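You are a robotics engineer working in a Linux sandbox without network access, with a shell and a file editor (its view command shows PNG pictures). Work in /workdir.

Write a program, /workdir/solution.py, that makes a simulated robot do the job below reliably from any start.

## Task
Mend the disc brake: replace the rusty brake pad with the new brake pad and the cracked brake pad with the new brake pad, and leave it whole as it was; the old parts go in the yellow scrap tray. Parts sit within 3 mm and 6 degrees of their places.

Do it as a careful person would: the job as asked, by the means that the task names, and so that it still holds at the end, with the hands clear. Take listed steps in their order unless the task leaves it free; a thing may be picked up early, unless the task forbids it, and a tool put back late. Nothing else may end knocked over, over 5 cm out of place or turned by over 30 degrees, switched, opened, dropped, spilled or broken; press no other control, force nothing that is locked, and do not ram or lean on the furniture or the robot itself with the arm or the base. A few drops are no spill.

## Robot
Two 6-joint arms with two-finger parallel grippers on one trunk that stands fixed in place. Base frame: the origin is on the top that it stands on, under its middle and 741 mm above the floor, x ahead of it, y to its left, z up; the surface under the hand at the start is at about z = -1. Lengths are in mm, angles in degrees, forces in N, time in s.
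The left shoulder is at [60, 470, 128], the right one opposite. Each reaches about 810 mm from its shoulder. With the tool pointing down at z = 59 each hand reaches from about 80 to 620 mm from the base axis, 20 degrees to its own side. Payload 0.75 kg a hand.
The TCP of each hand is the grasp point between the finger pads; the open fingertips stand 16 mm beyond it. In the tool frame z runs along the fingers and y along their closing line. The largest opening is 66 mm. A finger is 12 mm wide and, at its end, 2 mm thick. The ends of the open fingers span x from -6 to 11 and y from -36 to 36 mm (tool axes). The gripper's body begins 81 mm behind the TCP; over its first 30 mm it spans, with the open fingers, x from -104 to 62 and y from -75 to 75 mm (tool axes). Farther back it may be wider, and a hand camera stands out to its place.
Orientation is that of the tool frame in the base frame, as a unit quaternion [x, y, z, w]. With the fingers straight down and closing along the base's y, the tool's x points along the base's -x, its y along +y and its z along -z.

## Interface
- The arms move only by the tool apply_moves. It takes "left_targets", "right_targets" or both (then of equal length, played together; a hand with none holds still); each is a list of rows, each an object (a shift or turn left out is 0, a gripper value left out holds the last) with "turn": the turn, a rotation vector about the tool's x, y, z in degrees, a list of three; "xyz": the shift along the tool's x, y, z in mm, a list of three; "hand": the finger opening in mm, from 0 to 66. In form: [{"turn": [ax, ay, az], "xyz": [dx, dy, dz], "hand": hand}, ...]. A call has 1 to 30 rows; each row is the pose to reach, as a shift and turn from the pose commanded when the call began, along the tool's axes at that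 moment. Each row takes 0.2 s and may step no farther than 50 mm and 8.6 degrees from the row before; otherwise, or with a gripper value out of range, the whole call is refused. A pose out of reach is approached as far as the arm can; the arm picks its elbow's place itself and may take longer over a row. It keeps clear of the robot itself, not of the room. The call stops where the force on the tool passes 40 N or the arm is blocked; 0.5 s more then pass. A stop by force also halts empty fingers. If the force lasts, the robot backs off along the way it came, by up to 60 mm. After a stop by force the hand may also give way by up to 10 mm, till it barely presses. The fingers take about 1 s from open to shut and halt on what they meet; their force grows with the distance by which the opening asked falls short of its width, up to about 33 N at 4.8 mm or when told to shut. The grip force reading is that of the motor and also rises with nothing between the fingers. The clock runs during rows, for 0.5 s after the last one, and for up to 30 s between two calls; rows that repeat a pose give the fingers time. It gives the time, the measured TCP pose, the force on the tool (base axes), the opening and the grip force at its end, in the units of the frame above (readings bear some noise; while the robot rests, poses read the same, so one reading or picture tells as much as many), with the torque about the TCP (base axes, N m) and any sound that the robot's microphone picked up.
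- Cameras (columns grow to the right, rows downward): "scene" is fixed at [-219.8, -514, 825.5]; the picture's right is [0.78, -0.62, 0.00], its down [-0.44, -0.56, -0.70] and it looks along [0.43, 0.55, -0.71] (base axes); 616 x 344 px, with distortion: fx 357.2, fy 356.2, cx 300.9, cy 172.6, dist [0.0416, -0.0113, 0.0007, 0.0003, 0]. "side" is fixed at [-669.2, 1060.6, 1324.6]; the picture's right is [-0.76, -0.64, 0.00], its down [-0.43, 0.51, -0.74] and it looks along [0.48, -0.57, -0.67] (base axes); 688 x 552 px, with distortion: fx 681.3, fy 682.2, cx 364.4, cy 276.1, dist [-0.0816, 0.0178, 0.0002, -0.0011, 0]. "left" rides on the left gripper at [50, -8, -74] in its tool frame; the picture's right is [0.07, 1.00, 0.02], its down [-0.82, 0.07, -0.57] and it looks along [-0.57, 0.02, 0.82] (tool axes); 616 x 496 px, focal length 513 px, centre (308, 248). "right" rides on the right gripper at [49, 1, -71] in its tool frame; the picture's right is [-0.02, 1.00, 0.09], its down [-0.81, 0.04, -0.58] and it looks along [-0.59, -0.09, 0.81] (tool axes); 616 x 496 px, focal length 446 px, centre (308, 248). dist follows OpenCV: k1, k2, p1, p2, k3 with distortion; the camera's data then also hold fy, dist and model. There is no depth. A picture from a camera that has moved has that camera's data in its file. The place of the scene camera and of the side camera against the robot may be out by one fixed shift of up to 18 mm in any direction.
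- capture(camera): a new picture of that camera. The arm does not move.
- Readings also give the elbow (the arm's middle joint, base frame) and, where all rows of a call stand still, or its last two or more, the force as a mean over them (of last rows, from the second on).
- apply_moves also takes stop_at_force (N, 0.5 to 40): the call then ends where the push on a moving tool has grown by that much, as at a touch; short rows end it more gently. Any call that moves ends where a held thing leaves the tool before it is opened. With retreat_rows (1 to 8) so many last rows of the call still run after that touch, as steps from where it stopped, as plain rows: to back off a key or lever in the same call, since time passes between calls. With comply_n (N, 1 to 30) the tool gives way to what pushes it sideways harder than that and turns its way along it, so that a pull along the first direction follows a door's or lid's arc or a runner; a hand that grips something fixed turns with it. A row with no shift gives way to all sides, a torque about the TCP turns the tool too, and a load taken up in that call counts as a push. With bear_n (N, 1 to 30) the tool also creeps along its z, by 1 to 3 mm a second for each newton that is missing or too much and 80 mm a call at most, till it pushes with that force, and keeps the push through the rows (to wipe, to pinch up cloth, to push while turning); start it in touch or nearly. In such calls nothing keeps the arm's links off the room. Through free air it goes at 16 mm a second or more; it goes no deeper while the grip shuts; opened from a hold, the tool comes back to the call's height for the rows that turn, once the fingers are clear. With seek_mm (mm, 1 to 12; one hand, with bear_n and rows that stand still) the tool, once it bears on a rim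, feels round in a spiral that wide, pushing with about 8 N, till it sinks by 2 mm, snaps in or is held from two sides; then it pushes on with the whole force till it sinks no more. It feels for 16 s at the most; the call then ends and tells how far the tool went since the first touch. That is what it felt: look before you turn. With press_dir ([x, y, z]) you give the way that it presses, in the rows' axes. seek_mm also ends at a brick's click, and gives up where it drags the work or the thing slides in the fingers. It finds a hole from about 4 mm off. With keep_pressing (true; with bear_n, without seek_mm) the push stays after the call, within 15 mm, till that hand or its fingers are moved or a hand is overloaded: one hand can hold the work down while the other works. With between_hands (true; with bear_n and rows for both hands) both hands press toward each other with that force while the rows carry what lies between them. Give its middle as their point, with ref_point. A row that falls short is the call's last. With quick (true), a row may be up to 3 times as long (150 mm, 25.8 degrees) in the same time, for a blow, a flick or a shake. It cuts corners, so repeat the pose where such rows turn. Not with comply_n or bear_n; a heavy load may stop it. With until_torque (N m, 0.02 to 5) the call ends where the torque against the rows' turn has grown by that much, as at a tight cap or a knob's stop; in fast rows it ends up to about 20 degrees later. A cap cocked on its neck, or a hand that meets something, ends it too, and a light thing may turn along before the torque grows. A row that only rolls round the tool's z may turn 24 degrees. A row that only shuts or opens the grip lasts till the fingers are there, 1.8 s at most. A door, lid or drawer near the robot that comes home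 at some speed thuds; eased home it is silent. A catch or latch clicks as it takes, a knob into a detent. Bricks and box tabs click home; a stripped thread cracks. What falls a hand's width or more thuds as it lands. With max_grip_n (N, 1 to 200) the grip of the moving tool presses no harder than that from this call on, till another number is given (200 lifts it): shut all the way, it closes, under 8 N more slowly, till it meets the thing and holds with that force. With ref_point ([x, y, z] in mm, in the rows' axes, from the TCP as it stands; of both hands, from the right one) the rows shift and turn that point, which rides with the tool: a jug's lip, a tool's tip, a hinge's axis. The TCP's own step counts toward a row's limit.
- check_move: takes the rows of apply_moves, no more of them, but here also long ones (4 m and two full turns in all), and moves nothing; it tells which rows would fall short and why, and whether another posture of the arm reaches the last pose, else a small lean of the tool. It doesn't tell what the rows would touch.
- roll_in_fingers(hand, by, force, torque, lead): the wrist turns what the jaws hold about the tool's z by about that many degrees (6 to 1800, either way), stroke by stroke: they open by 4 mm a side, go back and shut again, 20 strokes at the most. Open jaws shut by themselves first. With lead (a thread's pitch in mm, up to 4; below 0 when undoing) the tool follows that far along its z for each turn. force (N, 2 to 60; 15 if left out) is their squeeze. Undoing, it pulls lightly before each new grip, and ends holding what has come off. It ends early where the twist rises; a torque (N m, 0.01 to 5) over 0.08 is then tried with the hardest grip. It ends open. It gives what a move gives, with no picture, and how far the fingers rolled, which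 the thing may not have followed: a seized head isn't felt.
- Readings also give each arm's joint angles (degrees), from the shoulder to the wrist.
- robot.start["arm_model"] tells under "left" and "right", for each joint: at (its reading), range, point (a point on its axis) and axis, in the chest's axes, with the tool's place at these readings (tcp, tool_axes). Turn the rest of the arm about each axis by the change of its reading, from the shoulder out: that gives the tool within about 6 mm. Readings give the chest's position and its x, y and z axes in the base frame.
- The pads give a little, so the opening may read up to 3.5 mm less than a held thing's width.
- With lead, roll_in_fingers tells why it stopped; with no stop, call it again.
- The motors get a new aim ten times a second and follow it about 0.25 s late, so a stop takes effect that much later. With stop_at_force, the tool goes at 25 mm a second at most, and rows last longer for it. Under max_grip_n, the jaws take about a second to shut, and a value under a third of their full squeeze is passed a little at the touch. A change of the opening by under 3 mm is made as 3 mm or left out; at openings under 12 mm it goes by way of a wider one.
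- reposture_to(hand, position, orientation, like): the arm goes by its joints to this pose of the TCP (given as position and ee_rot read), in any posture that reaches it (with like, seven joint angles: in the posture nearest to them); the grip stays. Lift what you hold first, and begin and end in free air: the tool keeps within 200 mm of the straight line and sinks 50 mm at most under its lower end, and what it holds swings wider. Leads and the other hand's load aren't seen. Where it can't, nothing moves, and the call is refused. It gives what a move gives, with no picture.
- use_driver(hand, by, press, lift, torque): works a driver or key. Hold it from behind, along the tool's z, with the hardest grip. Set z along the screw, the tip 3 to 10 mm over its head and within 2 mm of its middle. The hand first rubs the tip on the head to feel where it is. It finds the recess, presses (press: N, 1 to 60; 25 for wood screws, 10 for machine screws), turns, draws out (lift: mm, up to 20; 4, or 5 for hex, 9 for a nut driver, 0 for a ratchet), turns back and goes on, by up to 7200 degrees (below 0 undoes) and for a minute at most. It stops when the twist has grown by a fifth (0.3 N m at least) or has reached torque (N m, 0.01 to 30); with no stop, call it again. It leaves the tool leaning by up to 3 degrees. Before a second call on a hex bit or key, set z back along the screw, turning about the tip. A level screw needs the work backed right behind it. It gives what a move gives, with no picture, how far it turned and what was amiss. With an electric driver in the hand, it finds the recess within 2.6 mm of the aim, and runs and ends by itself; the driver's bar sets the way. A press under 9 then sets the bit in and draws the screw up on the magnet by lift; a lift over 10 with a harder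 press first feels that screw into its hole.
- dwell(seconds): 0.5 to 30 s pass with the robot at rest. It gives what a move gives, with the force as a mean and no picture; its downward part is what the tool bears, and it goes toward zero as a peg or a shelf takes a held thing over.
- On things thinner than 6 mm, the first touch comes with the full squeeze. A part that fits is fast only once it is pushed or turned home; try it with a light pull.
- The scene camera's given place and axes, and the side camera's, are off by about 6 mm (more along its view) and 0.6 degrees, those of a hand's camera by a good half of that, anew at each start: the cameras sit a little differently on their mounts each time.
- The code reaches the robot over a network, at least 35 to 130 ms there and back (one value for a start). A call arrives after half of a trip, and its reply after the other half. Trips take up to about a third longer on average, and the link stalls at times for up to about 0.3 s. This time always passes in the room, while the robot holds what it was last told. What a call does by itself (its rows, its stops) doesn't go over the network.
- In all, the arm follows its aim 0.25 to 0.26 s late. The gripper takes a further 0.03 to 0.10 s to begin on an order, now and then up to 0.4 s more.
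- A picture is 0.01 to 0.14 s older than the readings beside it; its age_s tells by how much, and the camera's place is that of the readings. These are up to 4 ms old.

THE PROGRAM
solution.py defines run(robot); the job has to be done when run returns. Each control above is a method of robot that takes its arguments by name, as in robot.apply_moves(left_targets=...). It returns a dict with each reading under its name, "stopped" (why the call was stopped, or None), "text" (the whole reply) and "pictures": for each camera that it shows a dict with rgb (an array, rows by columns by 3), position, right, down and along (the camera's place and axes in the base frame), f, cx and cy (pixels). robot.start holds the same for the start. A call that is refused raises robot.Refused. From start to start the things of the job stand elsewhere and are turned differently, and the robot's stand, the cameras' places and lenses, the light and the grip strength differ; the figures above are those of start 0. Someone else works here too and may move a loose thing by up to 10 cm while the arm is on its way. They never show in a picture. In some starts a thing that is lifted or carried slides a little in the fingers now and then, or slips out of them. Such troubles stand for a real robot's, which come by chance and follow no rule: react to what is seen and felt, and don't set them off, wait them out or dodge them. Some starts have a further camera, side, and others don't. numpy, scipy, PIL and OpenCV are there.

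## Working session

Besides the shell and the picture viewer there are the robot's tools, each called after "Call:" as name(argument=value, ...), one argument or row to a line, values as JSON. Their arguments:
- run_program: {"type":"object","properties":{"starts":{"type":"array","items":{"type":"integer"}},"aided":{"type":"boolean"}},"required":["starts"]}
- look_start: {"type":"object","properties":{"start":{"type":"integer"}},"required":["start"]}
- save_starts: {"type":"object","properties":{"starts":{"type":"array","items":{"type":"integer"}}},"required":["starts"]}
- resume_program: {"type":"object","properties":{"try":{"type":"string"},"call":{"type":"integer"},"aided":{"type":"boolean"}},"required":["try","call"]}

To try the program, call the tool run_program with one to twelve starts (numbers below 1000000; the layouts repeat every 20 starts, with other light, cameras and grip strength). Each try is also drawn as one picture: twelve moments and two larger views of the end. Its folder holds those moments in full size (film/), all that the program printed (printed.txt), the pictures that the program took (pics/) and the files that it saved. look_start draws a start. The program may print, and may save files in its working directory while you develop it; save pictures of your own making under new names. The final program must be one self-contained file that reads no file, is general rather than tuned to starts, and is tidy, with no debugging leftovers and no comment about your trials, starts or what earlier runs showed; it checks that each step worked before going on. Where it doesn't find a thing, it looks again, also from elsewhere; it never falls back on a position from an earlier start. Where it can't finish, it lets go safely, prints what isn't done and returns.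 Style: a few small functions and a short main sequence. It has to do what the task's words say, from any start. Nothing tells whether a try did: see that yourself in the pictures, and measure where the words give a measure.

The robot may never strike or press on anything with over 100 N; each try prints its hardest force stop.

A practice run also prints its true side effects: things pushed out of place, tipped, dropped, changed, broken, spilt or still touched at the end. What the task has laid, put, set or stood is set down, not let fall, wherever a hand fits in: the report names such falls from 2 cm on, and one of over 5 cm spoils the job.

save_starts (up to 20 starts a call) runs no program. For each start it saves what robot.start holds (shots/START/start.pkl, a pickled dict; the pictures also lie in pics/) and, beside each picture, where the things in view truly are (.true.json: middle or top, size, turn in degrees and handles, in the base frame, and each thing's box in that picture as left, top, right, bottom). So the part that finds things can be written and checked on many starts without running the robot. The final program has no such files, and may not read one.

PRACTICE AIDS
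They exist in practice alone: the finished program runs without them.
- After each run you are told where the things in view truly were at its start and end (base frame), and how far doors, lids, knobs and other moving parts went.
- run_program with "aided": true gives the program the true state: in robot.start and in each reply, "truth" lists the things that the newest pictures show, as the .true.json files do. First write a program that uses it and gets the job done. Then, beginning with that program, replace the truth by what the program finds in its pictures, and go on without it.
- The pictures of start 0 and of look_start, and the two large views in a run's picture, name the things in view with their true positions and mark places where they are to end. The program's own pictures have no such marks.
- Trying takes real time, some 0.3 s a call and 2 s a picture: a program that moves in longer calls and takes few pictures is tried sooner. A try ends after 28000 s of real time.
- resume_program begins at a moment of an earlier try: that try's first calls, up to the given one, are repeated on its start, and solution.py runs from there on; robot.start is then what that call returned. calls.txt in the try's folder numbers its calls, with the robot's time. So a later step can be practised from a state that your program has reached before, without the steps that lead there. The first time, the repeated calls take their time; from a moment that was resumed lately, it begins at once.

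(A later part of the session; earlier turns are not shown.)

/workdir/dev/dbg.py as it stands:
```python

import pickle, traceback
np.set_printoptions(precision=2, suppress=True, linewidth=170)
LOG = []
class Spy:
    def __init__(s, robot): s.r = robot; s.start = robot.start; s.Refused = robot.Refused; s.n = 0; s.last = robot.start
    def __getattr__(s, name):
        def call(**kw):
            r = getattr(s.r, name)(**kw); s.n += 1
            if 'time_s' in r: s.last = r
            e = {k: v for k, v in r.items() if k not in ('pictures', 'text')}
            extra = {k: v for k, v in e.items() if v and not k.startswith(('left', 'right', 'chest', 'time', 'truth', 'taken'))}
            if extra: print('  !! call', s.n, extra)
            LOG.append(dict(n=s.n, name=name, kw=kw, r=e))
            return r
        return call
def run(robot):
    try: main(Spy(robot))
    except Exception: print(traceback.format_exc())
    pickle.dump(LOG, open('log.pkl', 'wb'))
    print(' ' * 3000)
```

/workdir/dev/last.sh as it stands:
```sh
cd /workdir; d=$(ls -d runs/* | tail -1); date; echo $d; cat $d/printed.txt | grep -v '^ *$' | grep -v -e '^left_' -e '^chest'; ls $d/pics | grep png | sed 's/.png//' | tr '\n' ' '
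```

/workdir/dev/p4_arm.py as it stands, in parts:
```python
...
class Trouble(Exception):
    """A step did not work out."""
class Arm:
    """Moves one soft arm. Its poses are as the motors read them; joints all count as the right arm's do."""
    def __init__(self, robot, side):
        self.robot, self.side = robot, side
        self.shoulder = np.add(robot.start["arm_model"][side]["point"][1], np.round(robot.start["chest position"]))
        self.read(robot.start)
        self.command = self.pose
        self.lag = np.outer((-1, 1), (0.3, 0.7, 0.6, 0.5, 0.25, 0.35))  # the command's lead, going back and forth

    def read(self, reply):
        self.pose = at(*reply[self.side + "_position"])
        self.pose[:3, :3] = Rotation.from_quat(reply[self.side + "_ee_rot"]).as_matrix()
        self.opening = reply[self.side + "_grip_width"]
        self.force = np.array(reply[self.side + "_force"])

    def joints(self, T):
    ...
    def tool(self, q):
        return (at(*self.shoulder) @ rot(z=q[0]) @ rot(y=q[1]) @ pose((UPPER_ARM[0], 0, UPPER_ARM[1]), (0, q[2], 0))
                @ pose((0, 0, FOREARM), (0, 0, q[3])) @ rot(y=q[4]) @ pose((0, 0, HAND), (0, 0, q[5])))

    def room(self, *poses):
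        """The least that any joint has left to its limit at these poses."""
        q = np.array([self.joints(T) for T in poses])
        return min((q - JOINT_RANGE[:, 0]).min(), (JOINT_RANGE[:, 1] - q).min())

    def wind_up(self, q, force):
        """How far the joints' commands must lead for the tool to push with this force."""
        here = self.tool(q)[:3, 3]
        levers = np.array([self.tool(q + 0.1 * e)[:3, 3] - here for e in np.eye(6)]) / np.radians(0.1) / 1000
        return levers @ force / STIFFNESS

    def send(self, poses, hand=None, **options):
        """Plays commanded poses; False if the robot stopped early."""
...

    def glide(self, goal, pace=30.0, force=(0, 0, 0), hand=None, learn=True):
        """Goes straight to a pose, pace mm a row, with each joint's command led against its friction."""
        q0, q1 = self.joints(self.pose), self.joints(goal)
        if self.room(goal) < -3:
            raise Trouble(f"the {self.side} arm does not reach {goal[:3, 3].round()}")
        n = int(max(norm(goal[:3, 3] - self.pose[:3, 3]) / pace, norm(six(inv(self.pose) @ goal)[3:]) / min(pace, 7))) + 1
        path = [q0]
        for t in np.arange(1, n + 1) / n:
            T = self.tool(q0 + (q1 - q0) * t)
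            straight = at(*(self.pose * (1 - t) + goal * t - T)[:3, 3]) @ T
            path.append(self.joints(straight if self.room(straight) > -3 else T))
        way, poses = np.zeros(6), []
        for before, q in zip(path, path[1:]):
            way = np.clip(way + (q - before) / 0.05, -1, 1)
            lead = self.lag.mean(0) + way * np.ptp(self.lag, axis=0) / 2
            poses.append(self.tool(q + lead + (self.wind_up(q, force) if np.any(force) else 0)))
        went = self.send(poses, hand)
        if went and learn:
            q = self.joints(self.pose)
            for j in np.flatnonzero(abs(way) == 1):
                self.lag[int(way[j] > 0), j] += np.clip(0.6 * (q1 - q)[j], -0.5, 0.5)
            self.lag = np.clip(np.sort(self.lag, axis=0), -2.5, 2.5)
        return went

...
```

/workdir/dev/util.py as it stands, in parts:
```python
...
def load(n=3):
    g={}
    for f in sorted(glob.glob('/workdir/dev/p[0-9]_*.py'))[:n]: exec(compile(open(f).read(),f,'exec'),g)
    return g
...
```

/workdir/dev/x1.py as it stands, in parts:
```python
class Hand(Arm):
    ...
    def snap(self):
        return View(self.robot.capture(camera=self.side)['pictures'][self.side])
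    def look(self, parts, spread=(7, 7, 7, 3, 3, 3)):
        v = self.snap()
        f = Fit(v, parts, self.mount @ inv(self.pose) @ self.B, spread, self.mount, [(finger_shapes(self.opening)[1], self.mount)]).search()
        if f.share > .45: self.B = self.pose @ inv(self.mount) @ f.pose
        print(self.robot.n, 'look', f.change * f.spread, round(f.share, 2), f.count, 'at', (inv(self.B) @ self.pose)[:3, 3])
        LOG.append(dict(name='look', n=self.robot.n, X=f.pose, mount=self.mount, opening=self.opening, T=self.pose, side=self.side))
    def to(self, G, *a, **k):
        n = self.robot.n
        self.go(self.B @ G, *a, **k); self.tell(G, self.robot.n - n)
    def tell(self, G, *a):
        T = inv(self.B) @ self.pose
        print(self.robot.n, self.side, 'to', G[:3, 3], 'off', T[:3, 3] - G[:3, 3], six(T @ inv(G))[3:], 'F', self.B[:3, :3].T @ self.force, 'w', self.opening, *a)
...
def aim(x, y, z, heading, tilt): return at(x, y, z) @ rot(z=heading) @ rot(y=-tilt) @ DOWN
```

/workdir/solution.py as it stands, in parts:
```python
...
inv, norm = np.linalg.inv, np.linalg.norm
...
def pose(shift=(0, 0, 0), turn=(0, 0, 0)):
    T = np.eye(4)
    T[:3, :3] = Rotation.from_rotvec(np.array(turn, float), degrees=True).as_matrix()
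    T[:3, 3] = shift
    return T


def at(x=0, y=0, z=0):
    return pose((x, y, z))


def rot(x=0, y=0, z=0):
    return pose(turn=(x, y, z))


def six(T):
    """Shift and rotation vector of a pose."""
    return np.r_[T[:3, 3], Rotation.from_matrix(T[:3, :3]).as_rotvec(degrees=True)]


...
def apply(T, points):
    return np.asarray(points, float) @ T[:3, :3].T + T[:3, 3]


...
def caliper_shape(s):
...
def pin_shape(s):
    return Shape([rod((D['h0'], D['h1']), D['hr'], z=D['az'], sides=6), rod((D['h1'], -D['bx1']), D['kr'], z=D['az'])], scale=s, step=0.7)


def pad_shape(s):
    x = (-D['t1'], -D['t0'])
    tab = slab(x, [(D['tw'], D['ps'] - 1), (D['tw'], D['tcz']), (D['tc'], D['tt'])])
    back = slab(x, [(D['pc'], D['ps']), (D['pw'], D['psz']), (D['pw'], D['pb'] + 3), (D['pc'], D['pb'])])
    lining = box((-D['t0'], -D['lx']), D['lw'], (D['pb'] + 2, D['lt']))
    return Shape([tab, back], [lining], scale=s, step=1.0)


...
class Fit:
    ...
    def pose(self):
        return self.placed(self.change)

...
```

```bash
cd /workdir; cat > dev/t4.py <<'EOF'
import sys,time;sys.path.insert(0,'dev')
from util import *
g=load(4);globals().update(g)
L=pickle.load(open(glob.glob(f'runs/{int(sys.argv[1]):03d}_*/log.pkl')[0],'rb'))
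class R: start=pickle.load(open('shots/7/start.pkl','rb'))
a=Arm(R,sys.argv[2]);q0=None
for l in L:
    if l['name']=='apply_moves': n=l['n'];rows=len(list(l['kw'].values())[0])
    if l['name']=='send' and l['side']==a.side:
        q=a.joints(l['T']);qc=a.joints(l['C'])
        if q0 is not None and int(sys.argv[3])<=n<=int(sys.argv[4]): print(n,rows,' | '.join(f'{qc[j]-q0[j]:6.2f}{q[j]-q0[j]:6.2f}{qc[j]-q[j]:6.2f}' for j in range(6)))
        q0=q
EOF
python3 dev/t4.py 4 right 8 56
```

```text
8 1  -0.83 -0.29 -0.54 |  -1.69 -0.36 -1.33 |   0.78  0.01  0.77 |   1.26  0.70  0.56 |   0.19  0.11  0.07 |  -0.63 -0.49 -0.13
10 2  -1.60 -1.23 -0.37 |  -5.75 -4.84 -0.92 |  14.96 14.32  0.63 |   3.22  2.73  0.50 | -22.13-21.55 -0.58 |  -4.35 -4.17 -0.17
11 1   0.32  0.04  0.29 |   0.61  0.31  0.30 |  -0.13  0.14 -0.27 |   0.20 -0.02  0.22 |  -0.78 -0.46 -0.32 |   0.47  0.16  0.30
12 1   0.35  0.39 -0.03 |  -0.31 -0.00 -0.30 |  -0.58  0.16 -0.74 |   0.33 -0.25  0.57 |   0.38  0.11  0.27 |  -0.25  0.14 -0.39
13 1  -0.71 -0.05 -0.66 |  -0.28  0.07 -0.34 |  -0.93 -0.26 -0.67 |   0.76  0.13  0.63 |   0.09  0.16 -0.07 |  -0.41 -0.07 -0.33
14 1  -0.79 -0.23 -0.56 |  -1.10 -0.19 -0.91 |  -0.70 -0.23 -0.47 |   0.70  0.03  0.68 |  -0.51 -0.55  0.04 |  -0.40  0.16 -0.57
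15 1  -0.21 -0.03 -0.18 |   0.44  0.18  0.26 |   0.82  0.53  0.28 |   0.74  0.28  0.46 |   0.67  0.49  0.18 |  -0.73 -0.47 -0.26
16 1   0.03  0.01  0.02 |  -0.90  0.11 -1.01 |  -0.90 -0.50 -0.39 |  -0.18 -0.44  0.26 |  -0.21  0.11 -0.32 |   0.52  0.43  0.08
17 1  -0.01 -0.00 -0.01 |  -1.11 -0.28 -0.83 |   0.57  0.30  0.27 |   0.79  0.23  0.56 |  -0.43 -0.57  0.13 |  -0.58 -0.20 -0.38
19 2   2.18  2.09  0.09 |   6.90  6.82  0.08 |  -3.67 -3.50 -0.18 |   0.15 -0.29  0.44 |  -3.22 -2.84 -0.38 |   1.26  1.31 -0.05
20 1  -0.15  0.06 -0.21 |  -1.08  0.06 -1.14 |   0.61  0.01  0.60 |   0.80  0.10  0.70 |  -0.60 -0.22 -0.39 |  -0.60 -0.16 -0.44
21 1  -0.59 -0.14 -0.45 |  -1.30 -0.08 -1.21 |   0.75  0.19  0.56 |   0.79  0.23  0.56 |  -0.47 -0.12 -0.35 |  -0.48 -0.41 -0.07
22 1   0.18  0.01  0.17 |  -1.32 -0.31 -1.01 |   0.61  0.16  0.45 |   0.08 -0.12  0.20 |  -0.25 -0.08 -0.17 |   0.38  0.15  0.23
23 1   0.22 -0.02  0.23 |   0.29  0.24  0.05 |  -0.37 -0.20 -0.17 |   0.59  0.24  0.36 |   0.27  0.62 -0.35 |   0.35  0.09  0.26
24 1   0.29  0.07  0.22 |  -1.17 -0.11 -1.06 |   0.60 -0.03  0.63 |  -0.01 -0.26  0.24 |  -0.91 -0.43 -0.47 |   0.33  0.15  0.17
25 1   0.08  0.17 -0.09 |  -0.49 -0.15 -0.35 |   0.71  0.39  0.32 |   0.65  0.16  0.49 |  -0.55 -0.34 -0.20 |  -0.24  0.23 -0.47
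26 1  -0.70 -0.03 -0.67 |   0.24  0.03  0.21 |  -0.46 -0.03 -0.43 |   0.12 -0.40  0.52 |   0.09  0.04  0.06 |  -0.49  0.06 -0.54
28 1   0.33  0.19  0.14 |   0.24  0.07  0.17 |  -0.89 -0.17 -0.72 |   0.82  0.30  0.52 |   0.34  0.48 -0.14 |  -0.63 -0.23 -0.39
29 1  -0.70  0.12 -0.82 |  -0.37 -0.04 -0.33 |  -0.94 -0.30 -0.63 |   0.45 -0.53  0.98 |  -0.42 -0.19 -0.23 |  -0.02  0.75 -0.77
30 1  -0.93 -0.38 -0.55 |   0.22 -0.00  0.22 |  -0.67 -0.08 -0.60 |   1.05  0.45  0.59 |  -0.03  0.05 -0.08 |  -1.14 -0.72 -0.42
31 1   0.36  0.35  0.02 |   0.25  0.00  0.25 |   0.03  0.05 -0.02 |   0.63  0.10  0.53 |  -0.14 -0.00 -0.13 |  -0.23 -0.03 -0.20
32 1  -0.78 -0.20 -0.58 |   0.28  0.19  0.09 |  -0.53 -0.27 -0.26 |   0.39 -0.01  0.40 |  -0.13  0.35 -0.48 |  -0.04  0.07 -0.11
34 3  -0.58  0.12 -0.70 |   0.09  0.02  0.07 |  -0.26 -0.04 -0.22 |   0.40 -0.20  0.61 |  -0.48 -0.07 -0.41 |  -0.11  0.11 -0.23
37 1  -0.37  0.01 -0.38 |  -1.28 -0.00 -1.28 |  -0.83  0.02 -0.85 |   0.58 -0.00  0.58 |   0.26 -0.02  0.28 |   0.02  0.01  0.00
38 2  -0.22 -0.00 -0.22 |  -1.38 -0.51 -0.87 |  -1.30 -0.64 -0.66 |   0.46 -0.04  0.50 |   0.82  0.72  0.10 |   0.30  0.43 -0.13
39 1   0.07  0.12 -0.05 |   0.24  0.05  0.19 |  -1.12 -0.63 -0.49 |   0.43 -0.23  0.65 |   0.64  0.50  0.14 |  -0.62  0.09 -0.71
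40 1  -0.61 -0.02 -0.58 |  -1.06 -0.01 -1.05 |  -0.95 -0.58 -0.37 |   0.71  0.03  0.68 |   0.68  0.95 -0.27 |  -0.61 -0.12 -0.49
41 1  -0.08 -0.01 -0.07 |  -1.21 -0.10 -1.11 |  -0.99 -0.56 -0.43 |   0.62 -0.07  0.68 |   0.46  0.49 -0.03 |   0.25  0.57 -0.31
42 1   0.15  0.01  0.15 |  -1.21 -0.22 -0.99 |  -1.07 -0.37 -0.70 |   0.62  0.07  0.55 |   0.70  0.60  0.09 |  -0.78 -0.46 -0.32
43 2   0.25  0.25  0.00 |  -1.20 -0.30 -0.90 |  -2.35 -1.95 -0.39 |   0.25 -0.19  0.45 |   1.92  2.06 -0.14 |   0.61  0.69 -0.07
44 3   0.16  0.07  0.09 |  -0.95 -0.05 -0.90 |  -3.00 -2.39 -0.61 |   0.24 -0.22  0.46 |   2.64  2.57  0.07 |   0.41  0.37  0.04
45 5   0.36  0.20  0.16 |  -0.41  0.02 -0.44 |  -5.36 -5.04 -0.32 |   0.17 -0.20  0.37 |   4.79  4.93 -0.14 |   0.81  0.87 -0.06
48 7 -28.88-28.71 -0.17 |  -4.95 -5.09  0.14 |   3.32  3.88 -0.56 |  10.32  9.95  0.37 |   6.32  6.14  0.18 | -29.72-29.56 -0.16
49 7  -1.96 -1.93 -0.03 |   9.92  9.85  0.07 |  25.39 24.65  0.74 |   7.76  7.90 -0.14 | -32.38-31.93 -0.44 | -15.20-15.53  0.34
50 1   0.18 -0.02  0.20 |  -1.13 -0.08 -1.05 |   0.94  0.18  0.76 |  -0.50 -0.64  0.14 |  -0.55  0.05 -0.60 |   0.79  0.72  0.07
51 2   0.21  0.06  0.15 |   0.75  0.50  0.24 |   1.26  0.59  0.67 |   0.91  0.71  0.20 |  -1.69 -1.16 -0.53 |  -0.71 -0.10 -0.61
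52 2  -0.39  0.01 -0.40 |   0.68  0.69 -0.01 |   0.94  0.00  0.93 |   0.52  0.12  0.40 |  -1.16 -0.28 -0.88 |  -1.07 -0.46 -0.61
53 1  -0.45 -0.11 -0.34 |   0.43  0.26  0.17 |   1.19  0.31  0.87 |   0.73  0.61  0.12 |  -1.50 -0.65 -0.86 |  -1.09 -0.79 -0.29
54 2  -0.39 -0.05 -0.34 |   0.62  0.44  0.18 |   1.12  0.26  0.86 |   0.46  0.18  0.27 |  -1.48 -0.67 -0.81 |  -0.78 -0.39 -0.39
55 2  -0.38 -0.01 -0.37 |   0.63  0.39  0.24 |   1.10  0.29  0.81 |   0.62  0.31  0.32 |  -1.42 -0.65 -0.78 |  -0.88 -0.27 -0.61
56 2  -0.42 -0.02 -0.40 |   0.71  0.69  0.01 |   1.03  0.31  0.72 |   0.68  0.67  0.01 |  -1.39 -0.84 -0.55 |  -1.12 -0.87 -0.25
```

```bash
cd /workdir; python3 - <<'EOF'
t=open('dev/p4_arm.py').read()
import re
t=re.sub(r'STIFFNESS = .*','STIFFNESS = np.array([1.3, 4.2, 3.9, 1.2, 1.3, 0.3])  # N m per degree\nSTICK = np.array([0.05, 0.05, 0.07, 0.12, 0.1, 0.25])  # smaller errors of a joint are left alone',t)
t=t.replace("(0.3, 0.7, 0.6, 0.5, 0.25, 0.35)","(0.3, 0.6, 0.5, 0.2, 0.25, 0.3)")
a=t.index('    def glide');
t=t[:a]+'''    def glide(self, goal, pace=30.0, force=None, hand=None, urge=0.0):
        """Goes straight to a pose, pace mm a row, with each joint's command led against its friction.

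        With a force, the tool is taken to be in touch, and pushes with it.
        """
        q0, q1 = self.joints(self.pose), self.joints(goal)
        if self.room(goal) < -3:
            raise Trouble(f"the {self.side} arm does not reach {goal[:3, 3].round()}")
        n = int(max(norm(goal[:3, 3] - self.pose[:3, 3]) / pace, abs(q1 - q0).max() / 7)) + 1
        path = [q0]
        for t in np.arange(1, n + 1) / n:
            T = self.tool(q0 + (q1 - q0) * t)
            straight = at(*(self.pose * (1 - t) + goal * t - T)[:3, 3]) @ T
            path.append(self.joints(straight if self.room(straight) > -3 else T))
        way, poses = np.zeros(6), []
        for before, q in zip(path, path[1:]):
            way = np.clip(way + (q - before) / STICK, -1, 1)
            lead = self.lag.mean(0) + way ** 3 * (np.ptp(self.lag, axis=0) / 2 + urge)
            poses.append(self.tool(q + lead + (0 if force is None else self.wind_up(q, force))))
        went = self.send(poses, hand)
        if went and force is None:
            q = self.joints(self.pose)
            for j in np.flatnonzero((abs(way) == 1) & ((n > 1) | (way * (q - q0) > 0.1))):
                miss = np.clip((q1 + lead - q)[j] - self.lag[int(way[j] > 0), j], -0.6, 0.6)
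                self.lag[:, j] += miss * np.array((0.2, 0.45) if way[j] > 0 else (0.45, 0.2))
            self.lag = np.sort(self.lag, axis=0)
        return went

    def go(self, goal, within=0.7, pace=30.0, hand=None, point=(0, 0, 0), loose=(0, 0, 0)):
        """Goes to a pose through free air, and corrects until a point of the tool is there.

        An error along the direction loose counts less. Returns the error that is left.
        """
        urge, loose = np.zeros(6), np.array(loose)
        for k in range(12):
            before = self.joints(goal) - self.joints(self.pose)
            if not self.glide(goal, pace, hand=hand, urge=urge):
                raise Trouble(f"the {self.side} arm was stopped")
            after = self.joints(goal) - self.joints(self.pose)
            stuck = (abs(before) > STICK) & (after * np.sign(before) > 0.6 * abs(before))
            urge = np.where(stuck, np.minimum(urge + 0.07, 0.4), 0)
            off = apply(self.pose, point) - apply(goal, point)
            error = max(norm(off - 0.6 * loose * (off @ loose)), 0.9 * norm(six(inv(goal) @ self.pose)[3:]))
            if error < within * (1 + 0.06 * k):
                break
        return error

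    def rest(self, hand=None, rows=1):
        """Stays where it is, with no strain on the joints."""
        self.send([self.tool(self.joints(self.pose) + self.lag.mean(0))] * rows, hand)

    def fingers(self, opening):
        self.rest(opening, 4)

    def shove(self, way, length, most, step=5.0, start=None):
        """Goes along a line against what resists it, with no more force than most; returns how far it got."""
        start = self.pose if start is None else start
        reach = done = (self.pose - start)[:3, 3] @ way
        stalls = 0
        while done < length - 1 and stalls < 2:
            q = self.joints(self.pose)
            give = (self.tool(q + self.wind_up(q, way)) - self.pose)[:3, 3] @ way
            ahead = min(done + step, length)
            reach = min(max(reach, done) + step, ahead + most * give)
            force = max(reach - done - step, 0) / give
            self.glide(at(*way * ahead) @ start, step / 2 + 0.1, force=way * force)
            gain = (self.pose - start)[:3, 3] @ way - done
            done += gain
            stalls += reach > ahead + most * give - 0.01 and gain < 0.5
            print('   shove', self.robot.n, round(force, 1), round(done, 1), (self.pose - start)[:3, 3] - way * done, six(self.pose @ inv(start))[3:], self.force, self.opening) #D
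        self.rest()
        return done


'''
open('dev/p4_arm.py','w').write(t)
EOF
cat > dev/x2.py <<'EOF'
def main(robot):
    R, L = Hand(robot, 'right'), Hand(robot, 'left')
    s = 1.0
    R.B = L.B = at(219.6,-26.4,135)@rot(z=-2)
    cal, pin, p1, p2 = parts = [(caliper_shape(s), at()), (pin_shape(s), at()), (pad_shape(s), at()), (pad_shape(s), rot(z=180))]
    L.to(aim(-70, 115, 75, -70, 25), 5); L.look(parts); R.look(parts)
    for k in range(2): R.to(aim(-70, -50, 90, 20, 10), 9); R.to(aim(-30, 0, 90, -20, -10), 9)
    R.to(aim(-50, 0, 50, 0, 0), 2); R.look(parts)
    G = aim(-48.5, 0, 18, 0, 0)
    R.to(at(z=4) @ G, 2, hand=40); R.look(parts); R.to(G)
    R.fingers(0); R.tell(G); print(R.lag)
    R.shove(-R.B[:3, 0], 61, 35)
    L.snap(); R.snap()
    print([t for t in LOG[-1]['r']['truth'] if 'pin' in t['name']])
    R.fingers(30); L.snap(); R.snap()
    robot.dwell(seconds=30); L.snap()
    print([t for t in LOG[-1]['r']['truth'] if 'pin' in t['name']])
    robot.dwell(seconds=30); robot.dwell(seconds=30); L.snap()
    print([t for t in LOG[-1]['r']['truth'] if 'pin' in t['name']])
EOF
cat dev/p[1-4]_*.py dev/x1.py dev/x2.py dev/dbg.py > solution.py
```

```text
(no output)
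```

Call:
resume_program(
  try="004_start7",
  call=73,
  aided=true,
)

```text
start 7: the program ran to its end; ended at 202 s after 47 calls; force stops 0; side effects: none; picture: runs/007_start7/film.png
truly, at the start (base frame, mm): new brake pad middle [160.0, -284.0, 54.0], turned -92.0 degrees; new brake pad middle [218.0, -286.0, 54.0], turned -92.0 degrees; pad pin middle [209.0, -26.0, 145.0], turned -92.0 degrees; pad cover middle [220.0, -26.0, 152.0], turned -92.0 degrees; rusty brake pad middle [207.0, -26.0, 142.0], turned -92.0 degrees; cracked brake pad middle [232.0, -27.0, 142.0], turned 88.0 degrees; yellow scrap tray top [205.0, 268.0, 3.0], turned -84.0 degrees; scrap tray middle [205.0, 268.0, 16.0], turned -84.0 degrees; leaflet middle [589.0, 263.0, 127.0], turned -87.0 degrees; brake cleaner can middle [674.0, 579.0, 99.0], turned -115.0 degrees
truly, at the end (base frame, mm): new brake pad middle [160.0, -284.0, 54.0], turned -92.0 degrees; new brake pad middle [218.0, -286.0, 54.0], turned -92.0 degrees; pad pin middle [144.0, 16.0, 12.0], turned -46.0 degrees; pad cover middle [372.0, -165.0, 16.0], turned -92.0 degrees; rusty brake pad middle [207.0, -26.0, 142.0], turned -92.0 degrees; cracked brake pad middle [233.0, -27.0, 142.0], turned 88.0 degrees; yellow scrap tray top [205.0, 268.0, 3.0], turned -84.0 degrees; scrap tray middle [205.0, 268.0, 16.0], turned -84.0 degrees
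```

```bash
bash /workdir/dev/last.sh
```

```text
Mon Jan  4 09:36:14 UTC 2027
runs/007_start7
right mount [ 0.51  2.18 -0.26  0.06  0.47 -0.38] 0.9797979797979798
left mount [ 2.5   1.3  -4.27 -0.22  0.14 -0.15] 1.0
4 left to [-70. 115.  75.] off [ 1.48 -1.12  4.6 ] [-1.15 -0.02  0.2 ] F [ 0.22 -0.59  3.3 ] w 65.9 2
5 look [ -9.52 -13.4   -5.73   1.65  -3.81  -2.76] 0.7 1581 at [-57.57 124.51  71.23]
6 look [-7.73  0.1   4.84  2.54 -3.94 -0.34] 0.76 1340 at [-51.38   2.49  73.09]
7 right to [-70. -50.  90.] off [ 0.05  1.82 -1.9 ] [-0.22  0.18 -0.8 ] F [1.35 5.47 1.75] w 65.9 1
8 right to [-30.   0.  90.] off [ 0.88  0.31 -1.79] [-0.28  0.28 -0.47] F [-2.25 -6.11 -3.42] w 65.9 1
9 right to [-70. -50.  90.] off [-0.1   0.83 -0.12] [ 0.32  0.27 -0.32] F [0.59 5.52 2.31] w 65.9 1
10 right to [-30.   0.  90.] off [ 1.91  0.32 -1.36] [-0.19  0.15 -0.49] F [-2.54 -7.01 -3.64] w 65.9 1
11 right to [-50.   0.  50.] off [ 0.17  1.41 -0.44] [0.16 0.14 0.07] F [1.27 7.58 1.45] w 65.9 1
12 look [ 1.88  0.87 -0.09  0.02  0.15 -0.36] 0.75 1230 at [-47.95   0.53  49.47]
13 right to [-48.5   0.   22. ] off [-1.11 -0.38 -1.36] [ 0.09 -0.14  0.29] F [0.57 0.85 1.3 ] w 39.9 1
14 look [ 1.46  1.2  -0.42  0.04  0.17 -0.47] 0.69 954 at [-48.15  -1.58  20.22]
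16 right to [-48.5   0.   18. ] off [0.28 0.32 0.01] [-0.22  0.03 -0.16] F [0.95 7.27 1.08] w 39.9 2
17 right to [-48.5   0.   18. ] off [ 0.49 -0.57 -0.15] [-0.33  0.03 -0.16] F [ 1.36  1.14 -0.43] w 13.0
[[-0.06 -1.1  -0.14 -0.52  0.01 -0.81]
 [ 0.49  0.11  0.7  -0.08  0.3  -0.15]]
   shove 18 0.0 -0.1 [ 0.01  0.1  -0.21] [ 0.   -0.23 -0.11] [3.9 7.4 1. ] 13.0
   shove 19 1.6 -0.1 [ 0.02  0.1  -0.3 ] [ 0.01 -0.23 -0.22] [5.4 9.4 0.2] 13.0
   shove 20 3.1 -0.1 [ 0.02  0.3  -0.3 ] [ 0.13 -0.36 -0.45] [ 8.3  7.4 -0.4] 13.0
   shove 21 4.6 -0.1 [ 0.03  0.1  -0.4 ] [ 0.13 -0.36 -0.45] [ 8.3  8.6 -0.9] 13.0
   shove 22 6.2 -0.1 [ 0.02 -0.2  -0.4 ] [ 0.   -0.35 -0.22] [10.4  6.1 -0.3] 13.0
   shove 23 7.7 -0.2 [ 0.02 -0.2  -0.41] [ 0.   -0.35 -0.22] [12.3  7.8  0.1] 13.0
   shove 24 9.3 -0.2 [ 0.02 -0.2  -0.31] [-0.11 -0.35 -0.34] [12.4  1.8 -0.1] 13.0
   shove 25 10.8 -0.1 [ 0.01 -0.3  -0.21] [ 0.   -0.46 -0.22] [14.5  4.6 -0.2] 13.0
   shove 26 12.3 -0.2 [ 0.01 -0.4  -0.21] [ 0.   -0.46 -0.22] [15.5  6.3  0.7] 13.0
   shove 27 13.9 -0.2 [ 0.01 -0.4  -0.21] [ 0.   -0.46 -0.22] [17.1  3.8  0.3] 13.0
   shove 28 15.4 0.2 [ 0.01 -0.4  -0.19] [ 0.   -0.46 -0.22] [17.4  1.1  0. ] 13.0
   shove 29 16.8 2.5 [-0.   -0.23 -0.04] [-0.24 -0.45  0.12] [19.1  4.4  0.4] 12.8
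   shove 30 17.7 7.8 [-0.02  0.49  0.39] [-0.23 -0.46 -0.11] [18.9  4.5  0.8] 12.8
   shove 31 17.5 10.7 [-0.01  1.05  0.37] [-0.23 -0.46 -0.22] [17.9  4.9  1.8] 12.8
   shove 32 18.1 16.6 [0.   0.67 0.14] [-0.13 -0.45  0.35] [18.7  5.2  2.4] 12.8
   shove 33 17.9 19.6 [-0.02  0.43  0.33] [-0.13 -0.45  0.24] [19.3  7.2  1.4] 12.8
   shove 34 18.5 22.9 [-0.01  0.49  0.34] [ 0.11 -0.69  0.02] [20.   7.1  3. ] 12.8
   shove 35 19.0 25.8 [-0.04  0.45  0.72] [-0.01 -0.57  0.13] [19.6  3.5  1.1] 12.8
  !! call 36 {'heard': 'pop'}
   shove 36 19.7 85.7 [-0.13  4.43  2.99] [-0.36  2.65  4.85] [-2.   4.4  0.3] 13.4
[{'name': 'pad pin', 'centre': [121.0, -18.0, 144.0], 'size': [14.0, 16.0, 98.0], 'yaw': -88.0, 'tilt': 90, 'foot_top_z': [135.0, 152.0]}]
  !! call 40 {'heard': 'thud'}
[{'name': 'pad pin', 'centre': [144.0, 16.0, 12.0], 'size': [14.0, 16.0, 98.0], 'yaw': -46.0, 'tilt': 97, 'foot_top_z': [-4.0, 28.0]}]
[{'name': 'pad pin', 'centre': [144.0, 16.0, 12.0], 'size': [14.0, 16.0, 98.0], 'yaw': -46.0, 'tilt': 97, 'foot_top_z': [-4.0, 28.0]}]
086_right 087_right 088_left 091_left 092_right 100_right 102_right 130_left 131_right 133_left 134_right 137_left 142_left 
```

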